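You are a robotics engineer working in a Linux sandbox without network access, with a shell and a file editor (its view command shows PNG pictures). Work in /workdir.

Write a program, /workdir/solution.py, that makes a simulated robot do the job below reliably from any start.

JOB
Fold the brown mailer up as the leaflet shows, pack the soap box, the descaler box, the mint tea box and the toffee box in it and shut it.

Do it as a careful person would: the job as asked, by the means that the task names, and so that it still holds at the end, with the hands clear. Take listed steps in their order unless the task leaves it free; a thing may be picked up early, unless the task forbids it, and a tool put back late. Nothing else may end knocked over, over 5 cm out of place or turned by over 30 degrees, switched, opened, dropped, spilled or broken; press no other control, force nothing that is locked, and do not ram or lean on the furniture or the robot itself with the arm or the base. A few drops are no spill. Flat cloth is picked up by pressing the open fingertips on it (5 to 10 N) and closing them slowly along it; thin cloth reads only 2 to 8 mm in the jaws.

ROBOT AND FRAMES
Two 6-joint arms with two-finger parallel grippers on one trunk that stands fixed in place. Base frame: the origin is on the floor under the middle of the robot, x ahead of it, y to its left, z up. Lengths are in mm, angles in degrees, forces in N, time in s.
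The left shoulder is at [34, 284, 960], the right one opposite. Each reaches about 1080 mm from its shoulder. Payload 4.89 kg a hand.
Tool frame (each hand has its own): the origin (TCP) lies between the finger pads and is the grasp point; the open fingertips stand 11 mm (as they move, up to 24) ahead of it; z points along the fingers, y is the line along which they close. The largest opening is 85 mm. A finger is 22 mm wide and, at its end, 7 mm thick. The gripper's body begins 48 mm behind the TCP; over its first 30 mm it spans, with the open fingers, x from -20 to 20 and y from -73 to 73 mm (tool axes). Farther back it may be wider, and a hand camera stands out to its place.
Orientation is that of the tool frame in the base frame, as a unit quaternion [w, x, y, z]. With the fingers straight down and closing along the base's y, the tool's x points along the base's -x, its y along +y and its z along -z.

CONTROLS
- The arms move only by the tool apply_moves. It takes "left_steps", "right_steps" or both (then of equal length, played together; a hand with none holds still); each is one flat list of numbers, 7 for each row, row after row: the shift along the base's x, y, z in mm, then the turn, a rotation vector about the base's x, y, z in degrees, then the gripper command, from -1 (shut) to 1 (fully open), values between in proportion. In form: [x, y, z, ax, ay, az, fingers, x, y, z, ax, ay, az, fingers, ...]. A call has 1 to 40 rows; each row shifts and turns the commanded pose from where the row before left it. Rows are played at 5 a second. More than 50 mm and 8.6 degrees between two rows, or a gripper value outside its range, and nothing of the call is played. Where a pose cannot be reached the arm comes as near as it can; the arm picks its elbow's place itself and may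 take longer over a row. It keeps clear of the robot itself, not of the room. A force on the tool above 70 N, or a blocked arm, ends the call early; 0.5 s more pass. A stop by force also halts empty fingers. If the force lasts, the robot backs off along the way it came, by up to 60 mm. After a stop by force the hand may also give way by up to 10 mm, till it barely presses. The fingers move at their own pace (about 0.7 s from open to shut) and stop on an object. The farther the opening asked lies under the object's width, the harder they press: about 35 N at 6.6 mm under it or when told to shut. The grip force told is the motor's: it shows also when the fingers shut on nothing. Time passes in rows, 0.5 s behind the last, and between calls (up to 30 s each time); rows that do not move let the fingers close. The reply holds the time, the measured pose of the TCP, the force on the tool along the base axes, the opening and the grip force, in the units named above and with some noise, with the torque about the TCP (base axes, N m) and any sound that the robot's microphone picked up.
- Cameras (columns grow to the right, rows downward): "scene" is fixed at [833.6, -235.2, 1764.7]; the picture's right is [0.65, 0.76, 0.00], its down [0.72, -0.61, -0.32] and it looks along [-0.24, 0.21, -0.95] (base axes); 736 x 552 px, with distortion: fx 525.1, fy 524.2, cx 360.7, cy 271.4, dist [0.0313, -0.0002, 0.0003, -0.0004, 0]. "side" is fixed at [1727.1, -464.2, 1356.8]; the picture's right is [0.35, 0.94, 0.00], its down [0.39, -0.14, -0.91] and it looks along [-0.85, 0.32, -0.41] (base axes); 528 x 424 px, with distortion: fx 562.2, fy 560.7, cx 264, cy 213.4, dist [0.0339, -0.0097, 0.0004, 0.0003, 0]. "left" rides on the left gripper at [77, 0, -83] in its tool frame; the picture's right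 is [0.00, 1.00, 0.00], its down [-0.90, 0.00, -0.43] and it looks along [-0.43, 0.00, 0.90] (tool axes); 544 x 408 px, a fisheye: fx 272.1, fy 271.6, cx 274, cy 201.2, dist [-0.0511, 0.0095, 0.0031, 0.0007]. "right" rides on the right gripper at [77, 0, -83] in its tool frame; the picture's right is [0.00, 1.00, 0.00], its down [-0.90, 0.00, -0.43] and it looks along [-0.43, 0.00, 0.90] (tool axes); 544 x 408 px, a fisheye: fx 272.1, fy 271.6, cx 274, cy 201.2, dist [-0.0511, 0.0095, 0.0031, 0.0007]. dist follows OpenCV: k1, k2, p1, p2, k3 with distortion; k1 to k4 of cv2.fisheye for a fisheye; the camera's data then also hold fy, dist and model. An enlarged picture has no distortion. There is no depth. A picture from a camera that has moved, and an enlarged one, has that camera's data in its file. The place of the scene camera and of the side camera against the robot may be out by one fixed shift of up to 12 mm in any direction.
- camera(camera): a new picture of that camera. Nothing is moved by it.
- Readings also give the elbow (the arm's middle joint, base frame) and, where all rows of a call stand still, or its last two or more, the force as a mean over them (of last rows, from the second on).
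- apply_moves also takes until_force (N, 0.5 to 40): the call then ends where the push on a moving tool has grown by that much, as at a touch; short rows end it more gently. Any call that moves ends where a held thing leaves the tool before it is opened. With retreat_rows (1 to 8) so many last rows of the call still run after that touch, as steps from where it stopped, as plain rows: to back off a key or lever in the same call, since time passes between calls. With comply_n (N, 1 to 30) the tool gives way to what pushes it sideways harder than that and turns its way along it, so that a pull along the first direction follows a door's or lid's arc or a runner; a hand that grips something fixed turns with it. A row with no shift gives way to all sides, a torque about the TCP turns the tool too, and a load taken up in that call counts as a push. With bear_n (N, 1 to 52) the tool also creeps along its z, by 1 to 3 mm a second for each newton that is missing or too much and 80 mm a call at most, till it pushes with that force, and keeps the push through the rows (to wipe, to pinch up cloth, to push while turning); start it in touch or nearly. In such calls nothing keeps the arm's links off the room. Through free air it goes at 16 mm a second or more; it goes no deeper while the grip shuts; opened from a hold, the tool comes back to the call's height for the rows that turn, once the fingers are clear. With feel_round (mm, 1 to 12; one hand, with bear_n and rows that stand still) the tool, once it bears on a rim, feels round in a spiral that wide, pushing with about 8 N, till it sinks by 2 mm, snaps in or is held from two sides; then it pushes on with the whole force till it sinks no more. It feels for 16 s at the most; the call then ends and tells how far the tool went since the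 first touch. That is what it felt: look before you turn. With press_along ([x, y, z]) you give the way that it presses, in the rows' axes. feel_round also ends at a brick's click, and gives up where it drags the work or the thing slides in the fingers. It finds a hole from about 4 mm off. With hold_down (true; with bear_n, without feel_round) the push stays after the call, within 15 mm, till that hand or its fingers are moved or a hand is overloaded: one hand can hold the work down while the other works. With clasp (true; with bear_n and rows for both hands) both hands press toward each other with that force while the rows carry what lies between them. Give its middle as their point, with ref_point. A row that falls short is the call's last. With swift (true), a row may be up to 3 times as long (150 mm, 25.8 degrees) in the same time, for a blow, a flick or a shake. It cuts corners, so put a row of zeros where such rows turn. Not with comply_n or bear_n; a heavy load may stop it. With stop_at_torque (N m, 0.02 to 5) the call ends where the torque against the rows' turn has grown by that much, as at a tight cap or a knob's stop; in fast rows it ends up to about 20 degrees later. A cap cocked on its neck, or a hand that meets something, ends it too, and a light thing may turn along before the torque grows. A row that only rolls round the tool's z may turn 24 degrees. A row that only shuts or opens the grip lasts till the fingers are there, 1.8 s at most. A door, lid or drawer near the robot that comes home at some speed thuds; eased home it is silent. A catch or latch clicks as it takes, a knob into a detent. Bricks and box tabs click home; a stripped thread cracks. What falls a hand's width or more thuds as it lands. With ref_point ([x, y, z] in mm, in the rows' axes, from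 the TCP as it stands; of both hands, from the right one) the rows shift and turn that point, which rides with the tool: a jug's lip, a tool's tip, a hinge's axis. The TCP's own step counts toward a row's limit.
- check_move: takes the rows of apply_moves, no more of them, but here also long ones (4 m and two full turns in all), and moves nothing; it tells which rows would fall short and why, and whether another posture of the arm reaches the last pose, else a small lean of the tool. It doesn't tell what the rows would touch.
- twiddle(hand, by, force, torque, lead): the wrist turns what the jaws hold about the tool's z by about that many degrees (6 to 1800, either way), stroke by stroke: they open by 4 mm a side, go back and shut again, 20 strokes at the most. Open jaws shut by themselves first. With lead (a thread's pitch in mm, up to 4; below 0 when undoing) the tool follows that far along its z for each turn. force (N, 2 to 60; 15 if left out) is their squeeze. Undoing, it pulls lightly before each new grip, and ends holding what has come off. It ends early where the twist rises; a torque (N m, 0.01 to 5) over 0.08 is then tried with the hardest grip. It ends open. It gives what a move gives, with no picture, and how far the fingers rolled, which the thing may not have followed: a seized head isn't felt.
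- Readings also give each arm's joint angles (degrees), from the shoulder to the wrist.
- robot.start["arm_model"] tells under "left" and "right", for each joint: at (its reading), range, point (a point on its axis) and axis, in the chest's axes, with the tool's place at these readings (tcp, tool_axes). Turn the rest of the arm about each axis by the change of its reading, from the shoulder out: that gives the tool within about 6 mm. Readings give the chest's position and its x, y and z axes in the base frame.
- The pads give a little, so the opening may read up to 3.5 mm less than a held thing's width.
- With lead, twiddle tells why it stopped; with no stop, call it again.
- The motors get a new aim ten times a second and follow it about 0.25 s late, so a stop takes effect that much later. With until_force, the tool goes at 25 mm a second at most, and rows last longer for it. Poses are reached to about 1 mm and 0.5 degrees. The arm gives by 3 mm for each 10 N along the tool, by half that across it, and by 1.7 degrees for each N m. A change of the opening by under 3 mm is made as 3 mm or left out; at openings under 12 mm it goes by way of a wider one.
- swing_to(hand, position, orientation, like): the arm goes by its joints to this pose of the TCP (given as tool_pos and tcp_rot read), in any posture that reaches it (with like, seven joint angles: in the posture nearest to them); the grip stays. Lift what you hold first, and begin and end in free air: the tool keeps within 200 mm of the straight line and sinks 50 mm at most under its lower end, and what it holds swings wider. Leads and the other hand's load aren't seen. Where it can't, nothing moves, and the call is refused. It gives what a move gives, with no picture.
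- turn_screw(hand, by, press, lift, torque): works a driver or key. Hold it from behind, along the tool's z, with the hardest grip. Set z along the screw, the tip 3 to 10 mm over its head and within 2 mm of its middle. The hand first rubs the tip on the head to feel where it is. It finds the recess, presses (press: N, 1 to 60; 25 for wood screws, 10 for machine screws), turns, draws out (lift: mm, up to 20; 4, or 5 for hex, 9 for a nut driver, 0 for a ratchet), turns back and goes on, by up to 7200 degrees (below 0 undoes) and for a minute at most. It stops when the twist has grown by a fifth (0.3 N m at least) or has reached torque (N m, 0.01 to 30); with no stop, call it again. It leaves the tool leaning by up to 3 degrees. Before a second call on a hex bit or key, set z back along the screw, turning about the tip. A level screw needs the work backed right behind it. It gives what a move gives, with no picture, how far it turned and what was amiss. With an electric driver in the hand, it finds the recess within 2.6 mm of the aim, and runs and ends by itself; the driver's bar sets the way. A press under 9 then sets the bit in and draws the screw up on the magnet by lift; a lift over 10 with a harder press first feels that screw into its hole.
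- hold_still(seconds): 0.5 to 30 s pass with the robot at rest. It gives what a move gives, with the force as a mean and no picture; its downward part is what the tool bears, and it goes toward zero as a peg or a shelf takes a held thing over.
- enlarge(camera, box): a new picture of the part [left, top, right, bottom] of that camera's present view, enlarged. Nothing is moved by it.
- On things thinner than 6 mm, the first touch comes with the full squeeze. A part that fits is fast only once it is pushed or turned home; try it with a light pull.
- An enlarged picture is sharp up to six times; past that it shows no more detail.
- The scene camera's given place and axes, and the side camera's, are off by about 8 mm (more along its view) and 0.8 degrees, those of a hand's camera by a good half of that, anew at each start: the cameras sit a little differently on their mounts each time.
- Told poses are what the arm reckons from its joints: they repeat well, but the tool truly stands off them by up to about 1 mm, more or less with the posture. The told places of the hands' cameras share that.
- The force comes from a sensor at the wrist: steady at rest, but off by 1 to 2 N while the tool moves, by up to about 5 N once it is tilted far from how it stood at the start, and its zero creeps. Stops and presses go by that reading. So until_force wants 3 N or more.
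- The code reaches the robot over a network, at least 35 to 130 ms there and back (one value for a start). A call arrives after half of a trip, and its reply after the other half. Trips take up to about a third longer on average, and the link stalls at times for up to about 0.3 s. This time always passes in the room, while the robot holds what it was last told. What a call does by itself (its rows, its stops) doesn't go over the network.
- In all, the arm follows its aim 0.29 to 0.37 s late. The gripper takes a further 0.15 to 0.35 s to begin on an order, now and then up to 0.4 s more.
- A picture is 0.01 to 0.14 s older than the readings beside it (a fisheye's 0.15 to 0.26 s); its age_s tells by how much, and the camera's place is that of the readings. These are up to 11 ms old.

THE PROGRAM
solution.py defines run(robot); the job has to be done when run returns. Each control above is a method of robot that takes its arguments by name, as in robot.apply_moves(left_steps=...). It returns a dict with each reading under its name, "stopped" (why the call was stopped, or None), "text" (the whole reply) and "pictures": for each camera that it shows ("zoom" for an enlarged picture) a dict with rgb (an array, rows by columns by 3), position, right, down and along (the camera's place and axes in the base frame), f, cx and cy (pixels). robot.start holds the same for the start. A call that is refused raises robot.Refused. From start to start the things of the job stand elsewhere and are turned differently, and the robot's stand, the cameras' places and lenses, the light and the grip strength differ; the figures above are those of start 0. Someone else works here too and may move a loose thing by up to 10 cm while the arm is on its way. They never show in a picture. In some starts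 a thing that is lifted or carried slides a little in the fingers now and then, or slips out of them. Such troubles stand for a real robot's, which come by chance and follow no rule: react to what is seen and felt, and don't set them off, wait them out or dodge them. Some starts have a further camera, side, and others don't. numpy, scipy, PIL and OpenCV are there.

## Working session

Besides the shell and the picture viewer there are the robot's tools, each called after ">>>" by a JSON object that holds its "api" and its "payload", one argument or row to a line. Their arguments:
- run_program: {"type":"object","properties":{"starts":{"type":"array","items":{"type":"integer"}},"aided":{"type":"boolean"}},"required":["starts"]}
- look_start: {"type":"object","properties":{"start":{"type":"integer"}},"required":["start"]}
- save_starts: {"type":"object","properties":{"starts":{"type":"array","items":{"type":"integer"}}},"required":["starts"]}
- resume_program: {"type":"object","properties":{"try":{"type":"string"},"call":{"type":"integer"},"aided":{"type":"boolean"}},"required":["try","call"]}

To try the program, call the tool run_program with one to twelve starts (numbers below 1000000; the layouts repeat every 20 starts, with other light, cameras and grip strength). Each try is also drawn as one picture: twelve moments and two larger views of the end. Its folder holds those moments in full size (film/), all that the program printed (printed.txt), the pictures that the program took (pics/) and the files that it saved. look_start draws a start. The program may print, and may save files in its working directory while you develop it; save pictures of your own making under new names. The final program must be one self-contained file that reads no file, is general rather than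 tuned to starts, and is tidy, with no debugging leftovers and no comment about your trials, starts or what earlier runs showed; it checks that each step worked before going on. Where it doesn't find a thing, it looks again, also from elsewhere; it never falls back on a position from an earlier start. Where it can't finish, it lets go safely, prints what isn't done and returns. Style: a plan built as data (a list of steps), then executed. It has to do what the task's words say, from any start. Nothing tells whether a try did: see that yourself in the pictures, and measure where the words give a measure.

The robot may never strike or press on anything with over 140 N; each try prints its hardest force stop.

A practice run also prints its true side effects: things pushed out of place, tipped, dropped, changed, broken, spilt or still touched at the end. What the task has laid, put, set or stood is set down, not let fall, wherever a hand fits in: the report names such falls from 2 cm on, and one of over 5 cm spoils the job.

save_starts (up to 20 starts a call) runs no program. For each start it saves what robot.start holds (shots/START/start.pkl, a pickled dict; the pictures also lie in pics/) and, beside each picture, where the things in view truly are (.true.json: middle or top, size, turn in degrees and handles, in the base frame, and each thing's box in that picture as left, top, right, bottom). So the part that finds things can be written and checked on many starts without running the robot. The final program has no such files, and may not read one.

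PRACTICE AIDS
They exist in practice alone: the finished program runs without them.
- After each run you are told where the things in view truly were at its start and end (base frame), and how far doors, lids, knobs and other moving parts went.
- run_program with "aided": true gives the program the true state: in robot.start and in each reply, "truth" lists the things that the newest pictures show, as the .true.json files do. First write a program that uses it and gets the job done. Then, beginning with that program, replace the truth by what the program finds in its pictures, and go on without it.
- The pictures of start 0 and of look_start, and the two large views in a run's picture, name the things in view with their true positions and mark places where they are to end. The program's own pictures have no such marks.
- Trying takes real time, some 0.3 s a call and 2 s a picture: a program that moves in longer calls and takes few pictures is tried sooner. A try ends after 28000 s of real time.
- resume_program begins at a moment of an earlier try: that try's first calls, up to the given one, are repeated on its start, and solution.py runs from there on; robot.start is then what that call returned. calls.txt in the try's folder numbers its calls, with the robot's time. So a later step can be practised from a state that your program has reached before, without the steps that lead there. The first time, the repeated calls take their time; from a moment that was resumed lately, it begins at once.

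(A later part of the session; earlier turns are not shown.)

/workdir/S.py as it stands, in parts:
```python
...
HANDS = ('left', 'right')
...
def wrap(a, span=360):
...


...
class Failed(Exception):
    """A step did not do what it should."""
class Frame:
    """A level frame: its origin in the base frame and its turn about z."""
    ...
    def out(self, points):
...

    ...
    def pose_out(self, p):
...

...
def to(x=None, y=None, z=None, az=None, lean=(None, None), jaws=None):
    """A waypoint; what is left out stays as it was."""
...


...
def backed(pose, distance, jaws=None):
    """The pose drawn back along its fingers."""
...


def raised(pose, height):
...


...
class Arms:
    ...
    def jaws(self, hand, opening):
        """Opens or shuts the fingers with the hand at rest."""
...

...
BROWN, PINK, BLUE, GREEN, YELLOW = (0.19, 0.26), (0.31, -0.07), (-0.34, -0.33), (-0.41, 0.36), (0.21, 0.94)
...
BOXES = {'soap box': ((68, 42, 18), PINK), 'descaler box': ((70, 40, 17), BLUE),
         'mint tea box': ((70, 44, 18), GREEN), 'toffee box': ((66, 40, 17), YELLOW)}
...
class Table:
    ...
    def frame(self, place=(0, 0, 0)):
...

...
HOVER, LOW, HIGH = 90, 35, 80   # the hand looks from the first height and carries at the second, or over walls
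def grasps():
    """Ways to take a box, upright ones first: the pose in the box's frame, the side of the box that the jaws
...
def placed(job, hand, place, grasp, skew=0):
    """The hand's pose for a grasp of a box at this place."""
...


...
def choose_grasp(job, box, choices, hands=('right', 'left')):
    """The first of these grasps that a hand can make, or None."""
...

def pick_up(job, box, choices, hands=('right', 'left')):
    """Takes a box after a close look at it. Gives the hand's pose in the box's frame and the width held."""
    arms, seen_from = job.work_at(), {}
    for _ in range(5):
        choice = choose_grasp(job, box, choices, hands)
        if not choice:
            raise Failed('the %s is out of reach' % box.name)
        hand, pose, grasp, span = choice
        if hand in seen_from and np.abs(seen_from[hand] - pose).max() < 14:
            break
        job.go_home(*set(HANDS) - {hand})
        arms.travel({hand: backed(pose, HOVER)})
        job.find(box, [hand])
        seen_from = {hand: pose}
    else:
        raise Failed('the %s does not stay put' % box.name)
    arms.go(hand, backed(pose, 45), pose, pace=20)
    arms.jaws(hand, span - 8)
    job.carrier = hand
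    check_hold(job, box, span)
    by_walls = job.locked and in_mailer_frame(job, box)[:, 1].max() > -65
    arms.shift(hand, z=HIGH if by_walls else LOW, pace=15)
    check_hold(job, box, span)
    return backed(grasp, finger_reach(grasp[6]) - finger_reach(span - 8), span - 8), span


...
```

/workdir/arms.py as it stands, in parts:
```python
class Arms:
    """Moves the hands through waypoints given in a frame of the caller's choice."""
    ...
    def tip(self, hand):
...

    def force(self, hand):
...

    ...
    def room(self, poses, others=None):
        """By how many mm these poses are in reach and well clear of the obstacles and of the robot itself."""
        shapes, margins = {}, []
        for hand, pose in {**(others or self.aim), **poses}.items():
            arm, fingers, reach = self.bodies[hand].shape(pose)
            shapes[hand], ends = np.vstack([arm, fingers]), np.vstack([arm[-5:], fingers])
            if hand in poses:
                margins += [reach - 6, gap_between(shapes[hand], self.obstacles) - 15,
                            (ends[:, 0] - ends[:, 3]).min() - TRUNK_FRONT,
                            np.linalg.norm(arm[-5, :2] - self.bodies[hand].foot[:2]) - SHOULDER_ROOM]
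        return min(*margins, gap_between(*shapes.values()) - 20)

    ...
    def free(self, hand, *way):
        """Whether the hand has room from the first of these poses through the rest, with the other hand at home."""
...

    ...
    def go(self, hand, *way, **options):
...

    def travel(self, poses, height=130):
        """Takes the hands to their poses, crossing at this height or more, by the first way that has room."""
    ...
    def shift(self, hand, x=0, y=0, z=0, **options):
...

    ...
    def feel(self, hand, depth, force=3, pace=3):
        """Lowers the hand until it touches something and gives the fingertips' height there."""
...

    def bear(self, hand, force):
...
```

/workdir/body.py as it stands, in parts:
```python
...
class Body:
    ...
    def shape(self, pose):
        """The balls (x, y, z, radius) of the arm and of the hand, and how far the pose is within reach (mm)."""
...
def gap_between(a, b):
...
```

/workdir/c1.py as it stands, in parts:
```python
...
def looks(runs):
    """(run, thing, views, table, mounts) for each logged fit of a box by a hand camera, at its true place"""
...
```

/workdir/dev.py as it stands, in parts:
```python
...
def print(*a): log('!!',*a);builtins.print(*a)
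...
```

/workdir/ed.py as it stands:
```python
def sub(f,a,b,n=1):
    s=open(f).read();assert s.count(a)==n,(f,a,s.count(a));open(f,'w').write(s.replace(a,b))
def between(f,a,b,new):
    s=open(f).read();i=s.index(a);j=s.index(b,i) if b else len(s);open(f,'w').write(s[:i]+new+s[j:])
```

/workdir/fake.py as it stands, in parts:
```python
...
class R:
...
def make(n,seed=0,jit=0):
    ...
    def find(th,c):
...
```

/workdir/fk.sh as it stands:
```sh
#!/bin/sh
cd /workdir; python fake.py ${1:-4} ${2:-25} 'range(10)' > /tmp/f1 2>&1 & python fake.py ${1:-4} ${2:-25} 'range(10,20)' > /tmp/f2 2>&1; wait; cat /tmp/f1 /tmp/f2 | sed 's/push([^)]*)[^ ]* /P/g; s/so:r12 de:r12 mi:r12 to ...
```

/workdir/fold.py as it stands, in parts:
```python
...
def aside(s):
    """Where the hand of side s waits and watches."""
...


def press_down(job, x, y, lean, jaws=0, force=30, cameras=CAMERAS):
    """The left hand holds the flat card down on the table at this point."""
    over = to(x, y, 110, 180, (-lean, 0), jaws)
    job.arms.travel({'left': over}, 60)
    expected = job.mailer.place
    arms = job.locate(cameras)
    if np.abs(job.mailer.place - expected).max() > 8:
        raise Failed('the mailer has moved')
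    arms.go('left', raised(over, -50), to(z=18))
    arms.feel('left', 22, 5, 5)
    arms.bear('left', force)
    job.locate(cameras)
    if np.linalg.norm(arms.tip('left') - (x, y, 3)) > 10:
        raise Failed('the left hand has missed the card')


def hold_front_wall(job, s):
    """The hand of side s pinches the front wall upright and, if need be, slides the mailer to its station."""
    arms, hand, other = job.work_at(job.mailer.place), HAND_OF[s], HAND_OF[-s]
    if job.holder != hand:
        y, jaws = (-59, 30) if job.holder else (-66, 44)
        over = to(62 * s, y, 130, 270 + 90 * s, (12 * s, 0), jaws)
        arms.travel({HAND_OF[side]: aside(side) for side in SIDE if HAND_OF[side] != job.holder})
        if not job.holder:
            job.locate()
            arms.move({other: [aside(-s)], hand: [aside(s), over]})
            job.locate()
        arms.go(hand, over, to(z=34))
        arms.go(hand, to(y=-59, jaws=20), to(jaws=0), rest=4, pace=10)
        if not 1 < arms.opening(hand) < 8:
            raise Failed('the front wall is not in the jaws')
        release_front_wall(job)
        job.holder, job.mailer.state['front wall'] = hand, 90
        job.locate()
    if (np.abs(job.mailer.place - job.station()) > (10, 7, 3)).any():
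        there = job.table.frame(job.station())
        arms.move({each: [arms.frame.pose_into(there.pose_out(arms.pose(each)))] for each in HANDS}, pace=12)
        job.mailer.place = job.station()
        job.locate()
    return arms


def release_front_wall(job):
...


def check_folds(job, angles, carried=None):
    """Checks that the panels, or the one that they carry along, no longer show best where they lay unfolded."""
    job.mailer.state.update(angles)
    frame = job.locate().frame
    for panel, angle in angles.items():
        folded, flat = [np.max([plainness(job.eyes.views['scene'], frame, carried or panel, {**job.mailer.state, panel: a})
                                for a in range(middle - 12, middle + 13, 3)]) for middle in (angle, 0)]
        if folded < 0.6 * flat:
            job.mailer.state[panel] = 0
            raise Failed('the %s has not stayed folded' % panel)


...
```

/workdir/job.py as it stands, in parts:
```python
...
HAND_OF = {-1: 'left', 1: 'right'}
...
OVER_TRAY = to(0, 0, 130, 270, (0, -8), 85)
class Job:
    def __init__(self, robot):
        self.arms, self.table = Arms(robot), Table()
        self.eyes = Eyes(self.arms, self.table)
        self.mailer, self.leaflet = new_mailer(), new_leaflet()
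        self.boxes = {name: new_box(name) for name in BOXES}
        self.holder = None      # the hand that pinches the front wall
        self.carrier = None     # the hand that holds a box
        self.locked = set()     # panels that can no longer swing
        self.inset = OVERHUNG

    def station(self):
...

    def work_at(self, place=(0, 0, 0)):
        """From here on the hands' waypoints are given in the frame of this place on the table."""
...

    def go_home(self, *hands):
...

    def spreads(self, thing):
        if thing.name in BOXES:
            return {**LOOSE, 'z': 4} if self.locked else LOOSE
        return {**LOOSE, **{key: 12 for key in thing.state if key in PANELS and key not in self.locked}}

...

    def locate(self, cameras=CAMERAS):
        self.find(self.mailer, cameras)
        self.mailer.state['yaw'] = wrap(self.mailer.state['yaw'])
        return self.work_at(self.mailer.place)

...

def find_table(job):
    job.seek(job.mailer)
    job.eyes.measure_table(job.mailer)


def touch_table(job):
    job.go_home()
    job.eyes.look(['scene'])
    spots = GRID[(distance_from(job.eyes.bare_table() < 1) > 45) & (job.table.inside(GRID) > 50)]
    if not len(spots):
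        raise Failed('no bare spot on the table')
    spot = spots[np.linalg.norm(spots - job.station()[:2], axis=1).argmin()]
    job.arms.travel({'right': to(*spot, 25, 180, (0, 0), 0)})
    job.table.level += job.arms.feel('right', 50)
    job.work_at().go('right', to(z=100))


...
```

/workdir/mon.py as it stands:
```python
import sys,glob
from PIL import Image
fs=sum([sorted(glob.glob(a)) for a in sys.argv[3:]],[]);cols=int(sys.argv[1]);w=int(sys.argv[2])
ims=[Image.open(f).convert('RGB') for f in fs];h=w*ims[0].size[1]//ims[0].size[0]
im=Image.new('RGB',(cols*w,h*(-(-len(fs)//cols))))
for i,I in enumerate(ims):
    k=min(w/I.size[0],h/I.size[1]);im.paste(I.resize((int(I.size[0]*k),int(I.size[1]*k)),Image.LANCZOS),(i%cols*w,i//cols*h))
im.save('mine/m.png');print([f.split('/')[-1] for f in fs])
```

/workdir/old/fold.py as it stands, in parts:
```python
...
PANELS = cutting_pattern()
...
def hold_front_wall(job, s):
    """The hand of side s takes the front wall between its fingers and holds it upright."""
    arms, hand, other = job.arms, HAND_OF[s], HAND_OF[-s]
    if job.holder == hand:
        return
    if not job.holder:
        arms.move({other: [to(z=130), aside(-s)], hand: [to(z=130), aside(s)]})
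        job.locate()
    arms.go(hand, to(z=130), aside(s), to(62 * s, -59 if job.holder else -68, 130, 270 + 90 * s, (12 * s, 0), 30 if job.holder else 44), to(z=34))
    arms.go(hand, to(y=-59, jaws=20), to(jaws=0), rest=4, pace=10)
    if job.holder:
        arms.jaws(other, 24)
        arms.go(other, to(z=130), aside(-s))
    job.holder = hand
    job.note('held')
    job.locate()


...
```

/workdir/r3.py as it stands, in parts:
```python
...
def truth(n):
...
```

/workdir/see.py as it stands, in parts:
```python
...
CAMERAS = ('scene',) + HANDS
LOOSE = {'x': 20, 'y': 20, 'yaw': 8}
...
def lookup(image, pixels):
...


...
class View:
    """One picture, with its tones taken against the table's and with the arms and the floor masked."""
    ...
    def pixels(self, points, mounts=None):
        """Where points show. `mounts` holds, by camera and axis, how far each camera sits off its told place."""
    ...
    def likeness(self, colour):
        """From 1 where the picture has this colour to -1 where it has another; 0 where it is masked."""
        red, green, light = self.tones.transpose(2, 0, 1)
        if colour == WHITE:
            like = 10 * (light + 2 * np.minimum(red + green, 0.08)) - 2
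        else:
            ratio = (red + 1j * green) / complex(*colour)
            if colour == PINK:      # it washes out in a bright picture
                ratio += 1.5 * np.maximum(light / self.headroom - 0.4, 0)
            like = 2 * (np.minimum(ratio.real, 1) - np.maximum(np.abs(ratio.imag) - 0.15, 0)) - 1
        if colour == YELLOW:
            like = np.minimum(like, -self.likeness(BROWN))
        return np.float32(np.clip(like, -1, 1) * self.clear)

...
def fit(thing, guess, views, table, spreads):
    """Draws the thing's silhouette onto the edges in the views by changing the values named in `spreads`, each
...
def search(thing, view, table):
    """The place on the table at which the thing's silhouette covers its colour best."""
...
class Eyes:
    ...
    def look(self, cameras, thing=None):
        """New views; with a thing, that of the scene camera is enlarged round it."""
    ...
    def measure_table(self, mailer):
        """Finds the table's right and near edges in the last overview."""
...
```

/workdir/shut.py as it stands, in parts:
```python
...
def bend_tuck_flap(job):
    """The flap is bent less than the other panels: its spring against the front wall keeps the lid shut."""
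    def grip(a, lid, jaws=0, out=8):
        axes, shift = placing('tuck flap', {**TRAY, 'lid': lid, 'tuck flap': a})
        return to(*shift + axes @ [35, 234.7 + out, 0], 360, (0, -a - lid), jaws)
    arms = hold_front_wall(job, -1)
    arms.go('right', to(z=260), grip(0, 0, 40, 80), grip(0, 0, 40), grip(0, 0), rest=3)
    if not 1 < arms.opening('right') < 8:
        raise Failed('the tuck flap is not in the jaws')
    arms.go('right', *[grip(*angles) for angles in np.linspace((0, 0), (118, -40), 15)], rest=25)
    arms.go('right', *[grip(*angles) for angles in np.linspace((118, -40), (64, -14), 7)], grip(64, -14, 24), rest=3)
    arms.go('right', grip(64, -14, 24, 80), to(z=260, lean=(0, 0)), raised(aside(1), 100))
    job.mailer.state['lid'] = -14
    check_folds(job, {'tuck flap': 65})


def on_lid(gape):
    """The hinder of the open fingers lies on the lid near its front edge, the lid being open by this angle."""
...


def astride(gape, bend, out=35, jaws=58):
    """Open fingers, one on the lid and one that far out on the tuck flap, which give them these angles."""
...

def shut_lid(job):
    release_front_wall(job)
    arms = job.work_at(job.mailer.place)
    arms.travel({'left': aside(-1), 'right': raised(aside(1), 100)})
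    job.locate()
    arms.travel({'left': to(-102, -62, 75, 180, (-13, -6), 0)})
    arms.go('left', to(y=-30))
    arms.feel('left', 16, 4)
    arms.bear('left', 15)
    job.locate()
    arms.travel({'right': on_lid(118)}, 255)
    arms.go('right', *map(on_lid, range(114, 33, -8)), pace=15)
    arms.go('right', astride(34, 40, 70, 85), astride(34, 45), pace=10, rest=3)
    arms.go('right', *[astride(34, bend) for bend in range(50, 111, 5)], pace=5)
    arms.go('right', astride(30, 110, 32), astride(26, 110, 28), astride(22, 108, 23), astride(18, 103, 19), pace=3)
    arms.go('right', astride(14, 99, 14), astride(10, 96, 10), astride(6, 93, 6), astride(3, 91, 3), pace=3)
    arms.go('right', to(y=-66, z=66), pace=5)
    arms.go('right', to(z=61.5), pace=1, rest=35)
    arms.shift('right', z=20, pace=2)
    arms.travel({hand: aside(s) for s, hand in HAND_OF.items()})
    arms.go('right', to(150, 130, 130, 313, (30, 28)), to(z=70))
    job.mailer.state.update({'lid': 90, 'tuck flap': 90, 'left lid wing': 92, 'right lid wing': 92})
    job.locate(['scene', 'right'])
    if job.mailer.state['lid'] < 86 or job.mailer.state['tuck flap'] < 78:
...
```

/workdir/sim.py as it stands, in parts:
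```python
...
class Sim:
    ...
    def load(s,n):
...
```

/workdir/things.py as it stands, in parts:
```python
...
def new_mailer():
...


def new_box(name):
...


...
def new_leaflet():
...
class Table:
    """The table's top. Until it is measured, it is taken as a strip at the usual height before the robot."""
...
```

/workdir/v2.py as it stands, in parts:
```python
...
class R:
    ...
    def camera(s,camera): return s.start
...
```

View /workdir/mine/m.png

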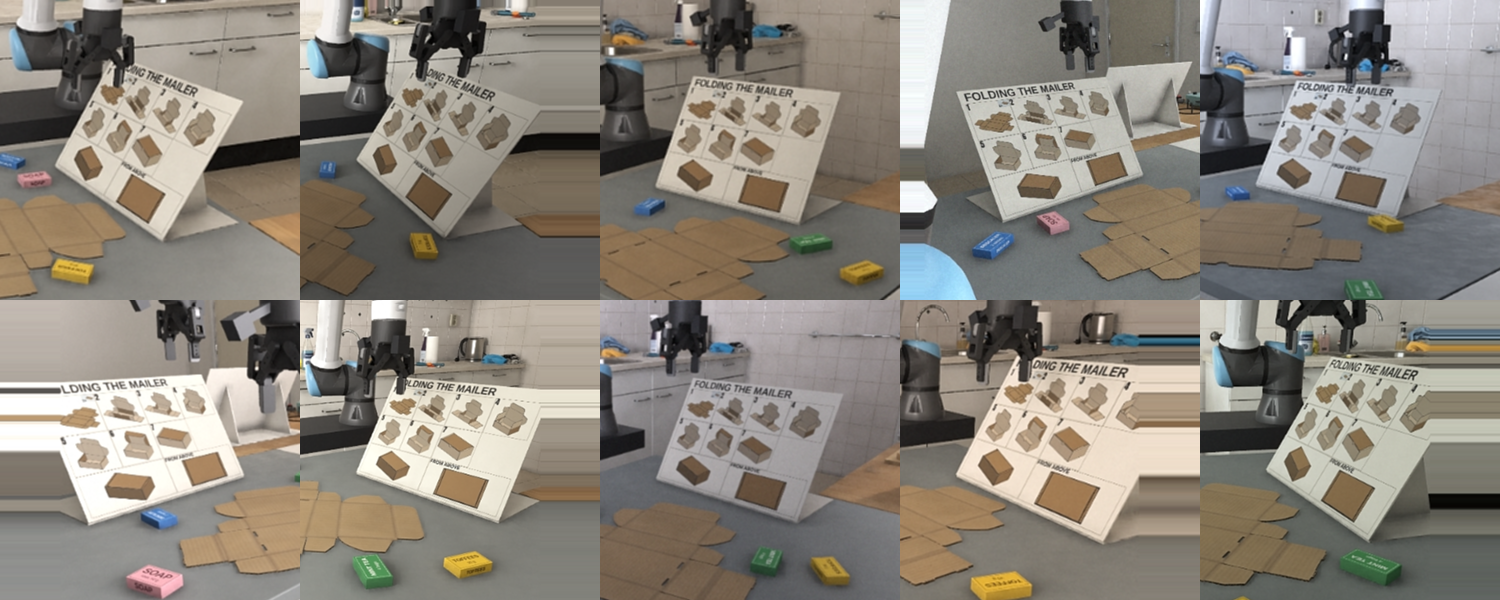

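```bash
cd /workdir; cat fake.py; python - <<'EOF'
from ed import *
sub('arms.py',"""                margins += [reach - 6, gap_between(shapes[hand], self.obstacles) - 15,
""","""                margins += [reach - 6, gap_between(arm, self.obstacles) - 55, gap_between(fingers, self.obstacles) - 15,
""")
sub('job.py',"""        self.locked = set()     # panels that can no longer swing
""","""        self.folds = {}         # the angles at which the creases should rest
        self.locked = set()     # panels that can no longer swing
""")
sub('job.py',"""for key in thing.state if key in PANELS and key not in self.locked}}""","""for key in self.folds if key not in self.locked}}""")
between('job.py',"    def locate(self","def find_table",'''    def expect(self, folds):
        self.folds.update(folds)
        self.mailer.state.update(self.folds)

    def locate(self, cameras=CAMERAS):
        """Finds the mailer and makes its frame the working one. A hand that pinches the front wall knows best where that is."""
        self.expect({})
        self.find(self.mailer, cameras)
        arms = self.work_at(self.mailer.place)
        x, y, _ = arms.frame.out([0, arms.tip(self.holder)[1] + 59 if self.holder else 0, 0])
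        self.mailer.place = x, y, wrap(arms.frame.yaw)
        return self.work_at(self.mailer.place)

    def check_unmoved(self, cameras=CAMERAS):
        place = self.mailer.place
        self.locate(cameras)
        if np.abs(self.mailer.place - place).max() > 8:
            raise Failed('the mailer has moved')

    def seek(self, thing):
        """Looks for a thing all over the table, first from above and then with the right hand's camera."""
        self.go_home()
        self.expect({})
        posts = [to(x, self.table.right + y, 320, 180, (0, 0), 85) for y in (100, 280) for x in (400, 620, 840)]
        if self.locked and thing.name in BOXES:
            posts.insert(0, Frame([*self.mailer.place[:2], 0], self.mailer.place[2]).pose_out(OVER_TRAY))
        posts = [post for post in posts if self.arms.free('right', post)]
        views = self.eyes.look(['scene'])
        while not self.eyes.find(thing, views, self.spreads(thing), 0.3 if thing is self.leaflet else 0.6):
            if not posts:
                raise Failed('the %s is nowhere to be seen' % thing.name)
            self.arms.travel({'right': posts.pop(0)})
            views = self.eyes.look(['right'])


''')
between('job.py',"    if not len(spots):","    job.table.level +=","""    poses = (to(*spot, 25, 180, (0, 0), 0) for spot in spots[np.linalg.norm(spots - job.station()[:2], axis=1).argsort()])
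    pose = next((pose for pose in poses if job.arms.free('right', raised(pose, 100), raised(pose, -25))), None)
    if pose is None:
        raise Failed('no bare spot on the table')
    job.arms.travel({'right': pose})
""")
s=open('fold.py').read().replace('job.mailer.state.update(','job.expect(');open('fold.py','w').write(s)
sub('fold.py',"""    job.arms.travel({'left': over}, 60)
    expected = job.mailer.place
    arms = job.locate(cameras)
    if np.abs(job.mailer.place - expected).max() > 8:
        raise Failed('the mailer has moved')
""","""    arms.travel({'left': over}, 60)
    job.check_unmoved(cameras)
""")
sub('fold.py',"    over = to(x, y, 110, 180, (-lean, 0), jaws)","    arms, over = job.arms, to(x, y, 110, 180, (-lean, 0), jaws)")
sub('fold.py',"""        job.holder, job.mailer.state['front wall'] = hand, 90
""","""        job.holder = hand
        job.expect({'front wall': 90})
""")
sub('fold.py',"job.mailer.state[panel] = 0","job.expect({panel: 0})")
sub('shut.py',"job.mailer.state['lid'] = -14","job.expect({'lid': -14})")
between('shut.py',"def shut_lid",None,'''def tuck_in(arms):
    """Leads the tuck flap's edge in behind the front wall. Where it lands on the wall, it is bent farther."""
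    arms.go('right', astride(34, 40, 70, 85), astride(34, 45), pace=10, rest=3)
    arms.go('right', *[astride(34, bend) for bend in range(50, 116, 5)], pace=5)
    for bend in (119, 125, 131):
        way = [astride(34, bend), astride(30, bend, 33), astride(26, bend - 2, 30), astride(22, 112, 24), astride(18, 104, 19)]
        before = arms.force('right')[2]
        arms.go('right', *way, pace=3)
        if arms.force('right')[2] < before + 6:
            return
        arms.go('right', *way[::-1], pace=5)
    raise Failed('the tuck flap does not go in')


def shut_lid(job):
    place = job.mailer.place
    release_front_wall(job)
    arms = job.work_at(place)
    arms.travel({'left': aside(-1), 'right': raised(aside(1), 100)})
    arms.travel({'left': to(-102, -62, 75, 180, (-13, -6), 0)})
    arms.go('left', to(y=-30))
    arms.feel('left', 16, 4)
    arms.bear('left', 15)
    job.check_unmoved()
    job.work_at(place).travel({'right': on_lid(118)}, 255)
    job.expect({'lid': 45})
    arms.go('right', *map(on_lid, range(114, 33, -8)), pace=15)
    tuck_in(arms)
    arms.go('right', astride(14, 99, 14), astride(10, 96, 10), astride(6, 93, 6), astride(3, 91, 3), pace=3)
    arms.go('right', to(y=-66, z=66), pace=5)
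    arms.go('right', to(z=61.5), pace=1, rest=35)
    arms.shift('right', z=20, pace=2)
    arms.travel({hand: aside(s) for s, hand in HAND_OF.items()}, 190)
    arms.go('right', to(150, 130, 130, 313, (30, 28)), to(z=70))
    job.expect({'lid': 90, 'tuck flap': 90, 'left lid wing': 92, 'right lid wing': 92})
    shut = job.eyes.find(job.mailer, job.eyes.look(['scene', 'right'], job.mailer), job.spreads(job.mailer))
    if not shut or job.mailer.state['lid'] < 86 or job.mailer.state['tuck flap'] < 78:
        job.expect({'lid': 50, 'tuck flap': 66})
        raise Failed('the lid has sprung open')
''')
EOF
grep -n "state" fold.py shut.py boxes.py push.py
```

```text
"""kinematic run of the whole plan with perfect sight"""
import sys,json,pickle,time
SRC='core body arms things see job push boxes fold shut plan'.split()
for fn in SRC: exec(compile(open(fn+'.py').read(),fn+'.py','exec'))
from r3 import truth
TB=json.load(open('tables.json'))
class R:
    class Refused(Exception): pass
    def __init__(s,n): s.start=pickle.load(open(f'shots/{n}/start.pkl','rb'))
def make(n,seed=0,jit=0):
    rng=np.random.default_rng(seed);T=truth(n);j=Job(R(n));a=j.arms;t=j.table;t.near,t.right=TB[str(n)];t.far,t.left,t.measured=t.near+860,t.right+700,True
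    for th in(j.mailer,j.leaflet,*j.boxes.values()):
        q=T[th.name.replace('mailer','brown mailer')];th.place=np.r_[q['centre'][:2],q['yaw']]+rng.normal(size=3)*jit
    c=t.frame(j.leaflet.place).out(LEAFLET);a.obstacles=np.vstack([balls(*e,3,22) for e in np.linspace(c[:2],c[2:],17)]);j.rows=0;j.least=99;j.log=[];j.trace=[]
    def play(paths,**o):
        for row in zip(*paths.values()): a.aim.update(zip(paths,row));j.rows+=1
        j.least=min(j.least,*[a.room(dict(zip(paths,r))) for r in list(zip(*paths.values()))[::-3]]);j.rows+=4
        return 'until_force' not in o
    a.play=play;a.measured=lambda h:a.aim[h];a.opening=lambda h:a.aim[h][6]+6;a.reading={h+'_gripper_force':20 for h in HANDS}
    a.feel=lambda h,d,*x,**k:(a.shift(h,z=6-d),a.tip(h)[2])[1]
    j.find=lambda *x:None;j.eyes.views={h:None for h in CAMERAS};globals()['plainness']=lambda *x:0;globals()['slide_in_jaws']=lambda *x:0
    G=globals();pp=G.setdefault('pp0',plan_pushes)
    def pl(job,boxes):
        r=pp(job,boxes)
        if len(boxes): j.push=r[0];j.before=job.mailer.place;j.wait=1;j.log.append('push(%d %d %d %d)/%d'%(*r[0],len(r)))
        return r
    def find(th,c):
        if getattr(j,'wait',0)==2:
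            G['GYRATION']=rng.uniform(135,195);j.trace+=[pushed(j.before,j.push,p) for p in(0,.5,1)];th.place=j.trace[-1];G['GYRATION']=165;j.wait=0
        elif getattr(j,'wait',0): j.wait=2
    j.find=find;G['plan_pushes']=pl;cg=G.setdefault('pu0',pick_up)
    def pu(job,box,*x):
        r=cg(job,box,*x);j.log.append('%s:%s%d'%(box.name[:2],job.carrier[0],np.hypot(*r[0][4:6])+.5));return r
    G['pick_up']=pu
    return j
def picture(j):
    I=np.zeros((*GRID.shape[:2],3),np.uint8);I[j.table.inside(GRID)>0]=90
    for p in j.trace+list(np.linspace(j.trace[-1] if j.trace else j.mailer.place,j.station(),4)): I[footprint(j.mailer.solids(dict(zip(LOOSE,p)),j.table))]=(60,110,150)
    I[footprint(j.leaflet.solids(j.leaflet.state,j.table))]=255
    for b,c in zip(j.boxes.values(),((200,150,255),(255,120,0),(0,200,0),(0,230,255))): I[footprint(b.solids(b.state,j.table))]=c
    return I[:260,50:280]
if __name__=='__main__':
    lo,hi=map(int,sys.argv[1:3]);ims=[]
    for n in eval(sys.argv[3]):
        j=make(n);j.go_home();t0=time.time();o=''
        for i,(title,f,*x) in list(enumerate(PLAN))[lo:hi]:
            j.least=99
            try: f(j,*x)
            except Failed as e: import traceback;o+=' FAIL %s: %s %s'%(title,e,[(q.name,q.lineno) for q in traceback.extract_tb(e.__traceback__)][1:]);break
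            if j.least<0: o+=' [%d:%d]'%(i,j.least)
        print(n,'%ds cpu%d'%(j.rows/5,time.time()-t0),*j.log[:12],o,flush=True);ims.append(picture(j))
    ims+=[ims[0]*0]*(-len(ims)%7);cv2.imwrite('mine/m.png',np.vstack([np.hstack(ims[i:i+7]) for i in range(0,len(ims),7)]))
fold.py:63:        folded, flat = [np.max([plainness(job.eyes.views['scene'], frame, carried or panel, {**job.mailer.state, panel: a})
shut.py:86:    if not shut or job.mailer.state['lid'] < 86 or job.mailer.state['tuck flap'] < 78:
boxes.py:35:    edges = np.vstack([balls(*ends, 0, 12) for solid in job.mailer.solids(job.mailer.state, job.table)
boxes.py:59:    return job.table.frame(job.mailer.place).into(box.solids(box.state, job.table)[0])
```

```bash
cd /workdir && python - <<'EOF'
from ed import *
sub('job.py',"""        x, y, _ = arms.frame.out([0, arms.tip(self.holder)[1] + 59 if self.holder else 0, 0])
        self.mailer.place = x, y, wrap(arms.frame.yaw)
""","""        offset = arms.tip(self.holder)[1] + 59 if self.holder else 0
        if abs(offset) > 12:
            raise Failed('the front wall has slipped from the jaws')
        self.mailer.place = *arms.frame.out([0, offset, 0])[:2], wrap(arms.frame.yaw)
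""")
between('shut.py',"def shut_lid","    job.expect({'lid': 45})",'''def shut_lid(job):
    arms = job.work_at(job.mailer.place)
    arms.travel({hand: raised(aside(s), 80) for s, hand in HAND_OF.items() if hand != job.holder})
    job.locate()
    place = job.mailer.place
    release_front_wall(job)
    arms.travel({'left': to(-102, -75, 130, 180, (-13, -6), 0)})
    job.check_unmoved()
    arms.go('left', to(y=-62, z=75), to(y=-30))
    arms.feel('left', 16, 4)
    arms.bear('left', 15)
    job.check_unmoved()
    job.work_at(place).travel({'right': on_lid(118)}, 255)
''')
between('boxes.py',"def pick_up","    arms.jaws(hand, span - 8)",'''def approach(job, box, choices, hands):
    """Brings a hand close to a box by stages. It looks at each stage, and begins anew if the box lies elsewhere."""
    arms, aimed, gap = job.work_at(), {}, HOVER
    for _ in range(8):
        choice = choose_grasp(job, box, choices, hands)
        if not choice:
            raise Failed('the %s is out of reach' % box.name)
        hand, pose, _, _ = choice
        if hand not in aimed or np.abs(aimed[hand] - pose).max() > 14:
            job.go_home(*set(HANDS) - {hand})
            gap = HOVER
            arms.travel({hand: backed(pose, gap)})
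        elif gap == HOVER:
            gap = LOW
            arms.go(hand, backed(pose, gap), pace=20)
        else:
            return choice
        job.find(box, [hand])
        aimed = {hand: pose}
    raise Failed('the %s does not stay put' % box.name)


def pick_up(job, box, choices, hands=('right', 'left')):
    """Takes a box. Gives the hand's pose in the box's frame and the width held."""
    arms, (hand, pose, grasp, span) = job.arms, approach(job, box, choices, hands)
    if not arms.go(hand, pose, pace=5, until_force=8):
        box.lost = True
        raise Failed('the fingers do not get past the %s' % box.name)
''')
EOF
./mk.sh final; cp solution.py S.py; python c1.py; ./fk.sh
```

```text
soap box 31
  0.85 start24 29 r [0.24 0.36] [-8.  2.] [1.01]
  0.95 start13 306 r [0.38 0.53] [-11.   2.] [0.71]
  0.98 start13 39 r [0.33 0.43] [-12.   2.] [0.94]
  1.00 start0 26 s [0.88 0.96] [0. 2.] [0.65]
  1.00 start0 307 r [0.64 0.78] [-5.  3.] [0.76]
descaler box 31
  0.82 start38 354 r [0.41 0.92] [-1. 17.] [-0.86]
  0.83 start0 340 r [0.45 0.88] [ 2. 12.] [-1.]
  0.85 start27 404 r [0.58 0.95] [ 1. 10.] [-0.78]
  0.98 start24 42 r [0.78 0.98] [-5.  4.] [0.14]
  1.00 start0 26 s [0.95 1.15] [-2.  3.] [0.09]
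mint tea box 40
  0.86 start38 53 l [0.59 0.78] [-3.  2.] [0.23]
  0.88 start27 67 r [0.69 1.04] [1. 3.] [-0.04]
  0.95 start38 357 r [0.64 0.84] [-8.  2.] [0.19]
  0.97 start27 407 r [0.71 0.84] [1. 4.] [0.01]
  0.97 start27 57 r [0.67 1.  ] [-0.  2.] [-0.12]
toffee box 40
  0.59 start26 90 r [0.37 0.72] [-6. -1.] [0.4]
  0.60 start26 99 r [0.35 0.7 ] [-6. -1.] [0.4]
  0.62 start26 108 r [0.35 0.72] [-5. -1.] [0.38]
  0.63 start26 81 r [0.39 0.7 ] [-6. -1.] [0.45]
  0.92 start30 410 r [0.82 0.97] [-9. -1.] [-0.63]
0 12s cpu1  FAIL put the mint tea box ready: the fingers do not get past the mint tea box [('park', 145), ('pu', 33), ('pick_up', 89)]
1 14s cpu0  FAIL put the soap box ready: the fingers do not get past the soap box [('park', 145), ('pu', 33), ('pick_up', 89)]
2 13s cpu0  FAIL put the descaler box ready: the fingers do not get past the descaler box [('park', 145), ('pu', 33), ('pick_up', 89)]
3 12s cpu1  FAIL put the mint tea box ready: the fingers do not get past the mint tea box [('park', 145), ('pu', 33), ('pick_up', 89)]
4 12s cpu0  FAIL put the soap box ready: the fingers do not get past the soap box [('park', 145), ('pu', 33), ('pick_up', 89)]
5 13s cpu0  FAIL put the soap box ready: the fingers do not get past the soap box [('park', 145), ('pu', 33), ('pick_up', 89)]
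6 11s cpu0  FAIL put the soap box ready: the fingers do not get past the soap box [('park', 145), ('pu', 33), ('pick_up', 89)]
7 12s cpu0  FAIL put the descaler box ready: the fingers do not get past the descaler box [('park', 145), ('pu', 33), ('pick_up', 89)]
8 11s cpu0  FAIL put the descaler box ready: the fingers do not get past the descaler box [('park', 145), ('pu', 33), ('pick_up', 89)]
9 13s cpu0  FAIL put the soap box ready: the fingers do not get past the soap box [('park', 145), ('pu', 33), ('pick_up', 89)]
10 12s cpu0  FAIL put the descaler box ready: the fingers do not get past the descaler box [('park', 145), ('pu', 33), ('pick_up', 89)]
11 12s cpu1  FAIL put the mint tea box ready: the fingers do not get past the mint tea box [('park', 145), ('pu', 33), ('pick_up', 89)]
12 12s cpu1  FAIL put the mint tea box ready: the fingers do not get past the mint tea box [('park', 145), ('pu', 33), ('pick_up', 89)]
13 12s cpu0  FAIL put the soap box ready: the fingers do not get past the soap box [('park', 145), ('pu', 33), ('pick_up', 89)]
14 12s cpu0  FAIL put the descaler box ready: the fingers do not get past the descaler box [('park', 145), ('pu', 33), ('pick_up', 89)]
15 12s cpu1  FAIL put the mint tea box ready: the fingers do not get past the mint tea box [('park', 145), ('pu', 33), ('pick_up', 89)]
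16 13s cpu0  FAIL put the soap box ready: the fingers do not get past the soap box [('park', 145), ('pu', 33), ('pick_up', 89)]
17 12s cpu0  FAIL put the soap box ready: the fingers do not get past the soap box [('park', 145), ('pu', 33), ('pick_up', 89)]
18 15s cpu0  FAIL put the descaler box ready: the fingers do not get past the descaler box [('park', 145), ('pu', 33), ('pick_up', 89)]
19 12s cpu1  FAIL put the mint tea box ready: the fingers do not get past the mint tea box [('park', 145), ('pu', 33), ('pick_up', 89)]
```

```bash
cd /workdir && python - <<'EOF'
from ed import *
sub('fake.py',"return 'until_force' not in o","return o.get('until_force',8)==8")
sub('see.py',"""            like = 10 * (light + 2 * np.minimum(red + green, 0.08)) - 2
        else:
            ratio = (red + 1j * green) / complex(*colour)
""","""            like = 10 * (light + 2 * np.minimum(red + green, 0.08)) - 2
        elif colour == YELLOW:      # under glare only its hue tells it from the card
            ratio = (red + 1j * green) / complex(*colour)
            like = 6 * (ratio.real - 1.8 * np.abs(ratio.imag) - 0.22)
        else:
            ratio = (red + 1j * green) / complex(*colour)
""")
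sub('see.py',"""        if colour == YELLOW:
            like = np.minimum(like, -self.likeness(BROWN))
""","")
EOF
./mk.sh final; cp solution.py S.py; python c1.py | tail -6; ./fk.sh; cat v2.py
```

```text
toffee box 40
  0.72 start38 390 r [0.92 1.1 ] [-5. -1.] [-0.48]
  0.72 start13 375 r [0.83 1.01] [-3.  0.] [-0.82]
  0.78 start0 376 r [0.91 1.05] [-4.  0.] [-0.69]
  0.83 start27 440 r [0.83 0.98] [-6. -1.] [-0.59]
  0.88 start30 410 r [0.8  0.94] [-10.  -3.] [-0.42]
Traceback (most recent call last):
  File "/workdir/fake.py", line 48, in <module>
    try: f(j,*x)
         ~^^^^^^
  File "shut.py", line 79, in shut_lid
    tuck_in(arms)
    ~~~~~~~^^^^^^
  File "shut.py", line 56, in tuck_in
    before = arms.force('right')[2]
             ~~~~~~~~~~^^^^^^^^^
  File "arms.py", line 26, in force
    return np.array(self.reading[hand + '_force']) @ self.frame.axes
                    ~~~~~~~~~~~~^^^^^^^^^^^^^^^^^
KeyError: 'right_force'
Traceback (most recent call last):
  File "/workdir/fake.py", line 48, in <module>
    try: f(j,*x)
         ~^^^^^^
  File "shut.py", line 79, in shut_lid
    tuck_in(arms)
    ~~~~~~~^^^^^^
  File "shut.py", line 56, in tuck_in
    before = arms.force('right')[2]
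             ~~~~~~~~~~^^^^^^^^^
  File "arms.py", line 26, in force
    return np.array(self.reading[hand + '_force']) @ self.frame.axes
                    ~~~~~~~~~~~~^^^^^^^^^^^^^^^^^
KeyError: 'right_force'
import sys,time,glob,json,pickle
for fn in('core.py','body.py','arms.py','things.py','see.py'): exec(compile(open(fn).read(),fn,'exec'))
from r3 import truth
from util import load
class R:
    def __init__(s,n): s.start=pickle.load(open(f'shots/{n}/start.pkl','rb'))
    def hold_still(s,**k): return s.start
    def camera(s,camera): return s.start
ims=[];out={}
for n in range(20):
    T=truth(n);a=Arms(R(n));t=Table();e=Eyes(a,t);v=e.look(['scene']);m=new_mailer();print(e.find(m,v,share=.5),end=' ');e.measure_table(m);d=m.place[:2]-T['brown mailer']['centre'][:2];o='%2d T(%d %d %d)'%(n,t.near,t.far,t.right);out[n]=(t.near-d[0],t.right-d[1])
    I=lookup(v[0].picture['rgb'],v[0].pixels(t.points(GRID)));I[e.bare_table()>0,2]=200;I[np.abs(t.inside(GRID))<2.5]=(255,0,0);ims.append(I)
    v=e.look(['scene'])
    for th in [new_mailer(),new_leaflet()]+[new_box(k) for k in BOXES]:
        val,m,tot=fit(th,{**e.mounts,**search(th,v[0],t)},v,t,LOOSE);th.state.update(val);q=T[th.name.replace('mailer','brown mailer')];d=th.place-np.r_[q['centre'][:2],q['yaw']];d[2]=wrap(d[2],180)
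        if th.name=='mailer': d0=d
        else: d=d-d0
        o+=' %s(%d %d %d)%.2f'%(th.name[:2],*d,m/max(tot,1))
    print(o)
json.dump(out,open('tables.json','w'))
cv2.imwrite('mine/m.png',np.vstack([np.hstack(ims[i:i+5]) for i in range(0,20,5)])[...,::-1])
```

```bash
cd /workdir && sed -i "s/a.play=play;/a.play=play;a.force=lambda h:np.zeros(3);/" fake.py && cat > c2.py <<'EOF'
from c1 import *
L=[x for x in looks([d[5:] for d in sorted(glob.glob('runs/0[23][019]_*')) if d>'runs/029']) if x[2].name.startswith('tof')]
l0=View.likeness
for k,th,w,g in ((1.8,.22,0,6),(2.2,.22,0,6),(2.2,.25,0,6),(1.8,.27,.2,6),(2.0,.28,.25,6),(2.0,.3,.3,5),(1.5,.33,.3,5)):
    def lk(s,c):
        red,green,light=s.tones.transpose(2,0,1);r=(red+1j*green)/complex(*c)
        return np.float32(np.clip(g*(r.real-k*np.abs(r.imag)-th+w*np.minimum(light,.25)),-1,1)*s.clear)
    View.likeness=lk;o=[];E=[]
    for R,c,b,v,t,mo in L:
        val,mt,tot=fit(b,{**mo,**b.state},[v],t,LOOSE);o.append(mt/tot);E.append(np.hypot(val['x']-b.state['x'],val['y']-b.state['y']))
    print(k,th,w,g,np.sort(o)[:8],np.max(E).round(1),np.mean(E).round(2))
EOF
python c2.py; ./fk.sh
```

```text
1.8 0.22 0 6 [0.72 0.72 0.78 0.83 0.88 1.   1.   1.  ] 3.0 1.03
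2.2 0.22 0 6 [0.74 0.83 0.84 0.95 0.95 1.   1.   1.  ] 2.9 0.97
2.2 0.25 0 6 [0.8  0.83 0.84 0.97 1.   1.   1.   1.  ] 3.0 0.91
1.8 0.27 0.2 6 [0.97 0.98 1.   1.   1.   1.   1.   1.  ] 2.6 0.79
2.0 0.28 0.25 6 [0.95 1.   1.   1.   1.   1.   1.   1.  ] 2.4 0.77
2.0 0.3 0.3 5 [0.92 1.   1.   1.   1.   1.   1.   1.  ] 2.2 0.76
1.5 0.33 0.3 5 [0.93 1.   1.   1.   1.   1.   1.   1.  ] 2.3 0.75
Traceback (most recent call last):
  File "/workdir/fake.py", line 48, in <module>
    try: f(j,*x)
         ~^^^^^^
  File "shut.py", line 87, in shut_lid
    shut = job.eyes.find(job.mailer, job.eyes.look(['scene', 'right'], job.mailer), job.spreads(job.mailer))
                                     ~~~~~~~~~~~~~^^^^^^^^^^^^^^^^^^^^^^^^^^^^^^^^
  File "see.py", line 209, in look
    self.arms.call('hold_still', seconds=0.5)
    ~~~~~~~~~~~~~~^^^^^^^^^^^^^^^^^^^^^^^^^^^
  File "arms.py", line 68, in call
    self.reading = getattr(self.robot, control)(**arguments)
                   ~~~~~~~^^^^^^^^^^^^^^^^^^^^^
AttributeError: 'R' object has no attribute 'hold_still'
Traceback (most recent call last):
  File "/workdir/fake.py", line 48, in <module>
    try: f(j,*x)
         ~^^^^^^
  File "shut.py", line 87, in shut_lid
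    shut = job.eyes.find(job.mailer, job.eyes.look(['scene', 'right'], job.mailer), job.spreads(job.mailer))
                                     ~~~~~~~~~~~~~^^^^^^^^^^^^^^^^^^^^^^^^^^^^^^^^
  File "see.py", line 209, in look
    self.arms.call('hold_still', seconds=0.5)
    ~~~~~~~~~~~~~~^^^^^^^^^^^^^^^^^^^^^^^^^^^
  File "arms.py", line 68, in call
    self.reading = getattr(self.robot, control)(**arguments)
                   ~~~~~~~^^^^^^^^^^^^^^^^^^^^^
AttributeError: 'R' object has no attribute 'hold_still'
```

```bash
cd /workdir && python - <<'EOF'
from ed import *
sub('see.py',"like = 6 * (ratio.real - 1.8 * np.abs(ratio.imag) - 0.22)","like = 6 * (ratio.real - 1.9 * np.abs(ratio.imag) + 0.22 * np.minimum(light, 0.25) - 0.275)")
sub('fake.py',"j.find=lambda *x:None;","j.find=lambda *x:None;j.eyes.find=j.eyes.look=lambda *x:True;")
EOF
cat r3.py | head -20; cat > v3.py <<'EOF'
import sys,time,glob,json,pickle
for fn in('core.py','body.py','arms.py','things.py','see.py'): exec(compile(open(fn).read(),fn,'exec'))
from r3 import truth
TB=json.load(open('tables.json'))
class R:
    def __init__(s,n): s.start=pickle.load(open(f'shots/{n}/start.pkl','rb'))
    def hold_still(s,**k): return s.start
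    def camera(s,camera): return s.start
for n in eval(sys.argv[1]):
    T=truth(n);a=Arms(R(n));t=Table();e=Eyes(a,t);v=e.look(['scene']);m=new_mailer();ok=e.find(m,v,share=.6)
    if not ok: print(n,'NO MAILER');continue
    e.measure_table(m);d=m.place[:2]-T['brown mailer']['centre'][:2];o='%2d T(%d %d)'%(n,*(np.array([t.near,t.right])-d-TB[str(n%20)]-np.subtract(T['brown mailer']['centre'],truth(n%20)['brown mailer']['centre'])[:2]))
    v=e.look(['scene'])
    for th in [new_mailer(),new_leaflet()]+[new_box(k) for k in BOXES]:
        val,m,tot=fit(th,{**e.mounts,**search(th,v[0],t)},v,t,LOOSE);th.state.update(val);q=T[th.name.replace('mailer','brown mailer')];d=th.place-np.r_[q['centre'][:2],q['yaw']];d[2]=wrap(d[2],180)
        if th.name=='mailer': d0=d
        d=d-d0
        hid=lookup(v[0].bare_of_arms,v[0].pixels(np.array([[q['centre']]])))[0,0]<1
        if np.abs(d).max()>9 or m<.85*tot: o+=' %s(%d %d %d)%.2f%s'%(th.name[:2],*d,m/max(tot,1),' hidden'*int(hid))
    print(o)
EOF
python v3.py 'range(20)' > /tmp/a & python v3.py 'range(100,120)' >/tmp/b; wait; paste /tmp/a /tmp/b | expand -t 60; ./fk.sh
```

```text
import json,pickle,glob
from r2 import *
def truth(n):
    T={}
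    for f in glob.glob(f'shots/{n}/pics/*.true.json'): T.update({t['name']:t for t in json.load(open(f))['things']})
    return T
if __name__=='__main__':
  for n in range(20):
    st=pickle.load(open(f'shots/{n}/start.pkl','rb'));T=truth(n);B={h:Body(st,h) for h in HANDS};L=leaf(T['leaflet']);o='%2d'%n
    for k in('soap box','descaler box','mint tea box','toffee box'):
        t=T[k];c=np.array(t['centre']);o+=' |%d %d'%tuple(c[:2])
        for h in HANDS[::-1]:
            best=None;top=-99
            for lean in range(0,61,5):
                for q,skew in sorted([(q,s) for q in range(4) for s in((0,-12,12,-25,25) if q%2==0 else(0,))],key=lambda v:abs(v[1])):
                    a=t['yaw']+90*q+skew;p=np.array([*c[:2],744+11*sin(lean),a+180*(lean>35),lean*cos(a),lean*sin(a),60.]);p[:2]+=(15 if q%2==0 else 0)*np.array([cos(a-skew),sin(a-skew)])
                    arm,hand,mg=B[h].shape(p)
                    if mg>6:
                        g=gap_between(np.vstack([arm,hand]),L);top=max(top,g)
                        if g>15: best=best or (lean,'wl'[q%2],skew,g)
 0 T(0 0) le(1 5 0)0.62 hidden                              100 T(1 0) le(0 0 1)0.41
 1 T(0 0) le(-5 -5 0)0.52 hidden                            101 T(-2 -4) le(2 1 0)0.59
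 2 T(0 0) ma(0 0 0)0.76 le(0 1 0)0.73                       102 NO MAILER
 3 T(0 0) le(1 3 0)0.81                                     103 T(3 1) le(7 10 -4)0.48 hidden
 4 T(0 0) le(1 0 0)0.64 hidden                              104 T(0 -1) le(3 2 0)0.54
 5 T(0 0) le(3 -1 -1)0.47 hidden                            105 T(-3 -10) le(1 2 0)0.76 hidden
 6 T(0 0)                                                   106 T(-12 -5) le(1 3 0)0.79 hidden
 7 T(0 0) le(0 -4 0)0.79 so(97 383 23)0.34 hidden           107 T(-13 -4) le(2 2 0)0.67
 8 T(0 0) le(0 -5 0)0.74 hidden                             108 T(-13 -3) le(-2 4 0)0.69 hidden
 9 T(0 0) le(0 5 0)0.70                                     109 T(8 8) le(0 -3 0)0.76 hidden
10 T(0 0) le(2 0 0)0.72 hidden                              110 T(-8 -1) le(-1 0 0)0.56
11 T(0 0) le(4 0 0)0.50                                     111 T(-1 3) le(14 33 -10)0.23
12 T(0 0) le(1 0 0)0.60                                     112 T(6 4)
13 T(0 0)                                                   113 T(-3 1) le(-2 3 0)0.77
14 T(0 0) le(-2 0 0)0.66                                    114 T(0 -3) ma(0 0 0)0.85 le(-8 1 0)0.70 hidden
15 T(0 0) le(0 0 0)0.71 hidden                              115 T(0 -4) le(7 4 0)0.63 hidden
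16 T(0 0) le(0 0 0)0.67                                     116 T(-3 2) le(-46 -423 4)0.19 hidden
17 T(0 0) le(1 -2 0)0.83                                    117 T(-1 1) le(-5 0 0)0.60
18 T(0 0) le(0 0 0)0.79 hidden                              118 T(2 0) le(0 -1 0)0.69
19 T(0 0) le(1 -2 0)0.75                                    119 T(-7 2) le(-5 -1 0)0.47 hidden
0 665s cpu11 mi:r15 to:r0 PP  [8:-10]
1 719s cpu13 so:r0 de:r0 mi:r20 to:r15 PPP  [8:-10]
2 663s cpu12 de:r0 mi:r35 to:r25 PP  [8:-10]
3 659s cpu11 mi:r0 to:r15 PP  [8:-10]
4 706s cpu14 so:r0 de:r0 mi:r15 to:l10 PP  [8:-10]
5 686s cpu12 so:r0 de:r0 mi:r15 to:r20 PP  [8:-10]
6 734s cpu15 so:r0 de:r0 mi:r45 to:r30 PPPPPso:r12 de:r12 mi:r12  [8:-10]
7 703s cpu13 de:r0 mi:r15 to:r15 PPPP  [8:-10]
8 672s cpu12 de:r0 mi:r5 to:r20 PP  [8:-10]
9 671s cpu12 so:r0 mi:r20 to:r35 PP  [8:-10]
10 671s cpu11 de:r0 mi:r15 to:r50 PP  [8:-10]
11 737s cpu14 mi:r30 to:r20 PPPPPPPPso:r12 de:r12  [8:-10]
12 635s cpu10 mi:r10 to:r20 P  [8:-10]
13 662s cpu11 so:r0 mi:r50 to:r15 PP  [8:-10]
14 674s cpu12 de:r0 mi:r15 to:r15 PP  [8:-10]
15 652s cpu11 mi:r10 to:r15 PP  [8:-10]
16 669s cpu12 so:r0 mi:r5 to:r20 PP  [8:-10]
17 728s cpu15 so:r0 mi:r5 to:l5 PPPP  [7:-5] [8:-10]
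18 25s cpu1 de:r0  FAIL put the mint tea box ready: the mint tea box is out of reach [('park', 145), ('pu', 33), ('pick_up', 86), ('approach', 68)]
19 656s cpu11 mi:r5 to:r5 PP  [8:-10]
```

```bash
cd /workdir && cat > g1.py <<'EOF'
import sys;sys.argv=['x']
from fake import *
for n,name in((18,'mint tea box'),(4,'toffee box'),(17,'toffee box')):
    j=make(n);j.go_home();a=j.work_at();b=j.boxes[name];print(n,b.place,j.leaflet.place);k=0
    for g,side,skew in grasps():
        p=a.frame.pose_out(placed(j,'left',b.place,g,skew));arm,f,r=a.bodies['left'].shape(p)
        G=np.linalg.norm(arm[:,None,:3]-a.obstacles[:,:3],axis=2).min(1)-arm[:,3]-3
        if r>6 and G.min()>25 and k<12: k+=1;print('  ',p[3:6].round(),side,skew,'reach %d gap %d ball %d; forearm %d'%(r,G.min(),G.argmin(),G[13:25].min()))
EOF
python g1.py; python mon.py 4 400 shots/102/pics/000_scene.png shots/111/pics/000_scene.png shots/116/pics/000_scene.png shots/100/pics/000_scene.png
```

```text
18 [1025.  155.  -50.] [619. 365.   6.]
   [142. -16.  12.] 1 12 reach 14 gap 28 ball 9; forearm 29
   [155. -18.   8.] 1 25 reach 19 gap 36 ball 25; forearm 41
4 [986. 129. -45.] [645. 394.  -2.]
   [147.  -8.   5.] 1 12 reach 6 gap 78 ball 25; forearm 83
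   [160.  -9.   3.] 1 25 reach 8 gap 84 ball 25; forearm 90
   [135. -11.  11.] 1 0 reach 25 gap 53 ball 25; forearm 71
   [123.  -8.  13.] 1 -12 reach 18 gap 49 ball 25; forearm 66
   [147. -13.   8.] 1 12 reach 30 gap 60 ball 25; forearm 77
   [110.  -5.  14.] 1 -25 reach 7 gap 47 ball 25; forearm 64
   [160. -14.   5.] 1 25 reach 33 gap 68 ball 25; forearm 86
   [135. -14.  14.] 1 0 reach 43 gap 35 ball 25; forearm 52
   [123. -11.  17.] 1 -12 reach 33 gap 30 ball 25; forearm 47
   [147. -17.  11.] 1 12 reach 49 gap 44 ball 25; forearm 61
   [110.  -7.  19.] 1 -25 reach 18 gap 26 ball 25; forearm 44
   [160. -19.   7.] 1 25 reach 52 gap 55 ball 25; forearm 72
17 [941. 167. 124.] [710. 387.   0.]
   [124.   0.   0.] 1 0 reach 8 gap 83 ball 14; forearm 83
   [304.   0.   0.] 1 0 reach 8 gap 83 ball 14; forearm 83
   [112.   0.   0.] 1 -12 reach 8 gap 83 ball 14; forearm 83
   [292.   0.   0.] 1 -12 reach 8 gap 83 ball 14; forearm 83
   [136.   0.   0.] 1 12 reach 8 gap 83 ball 14; forearm 83
   [316.   0.   0.] 1 12 reach 8 gap 83 ball 14; forearm 83
   [214.   0.   0.] 0 0 reach 9 gap 81 ball 25; forearm 82
   [34.  0.  0.] 0 0 reach 9 gap 81 ball 25; forearm 82
   [99.  0.  0.] 1 -25 reach 8 gap 83 ball 14; forearm 83
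   [279.   0.   0.] 1 -25 reach 8 gap 83 ball 14; forearm 83
   [149.   0.   0.] 1 25 reach 8 gap 83 ball 14; forearm 83
   [329.   0.   0.] 1 25 reach 8 gap 83 ball 14; forearm 83
['000_scene.png', '000_scene.png', '000_scene.png', '000_scene.png']
```

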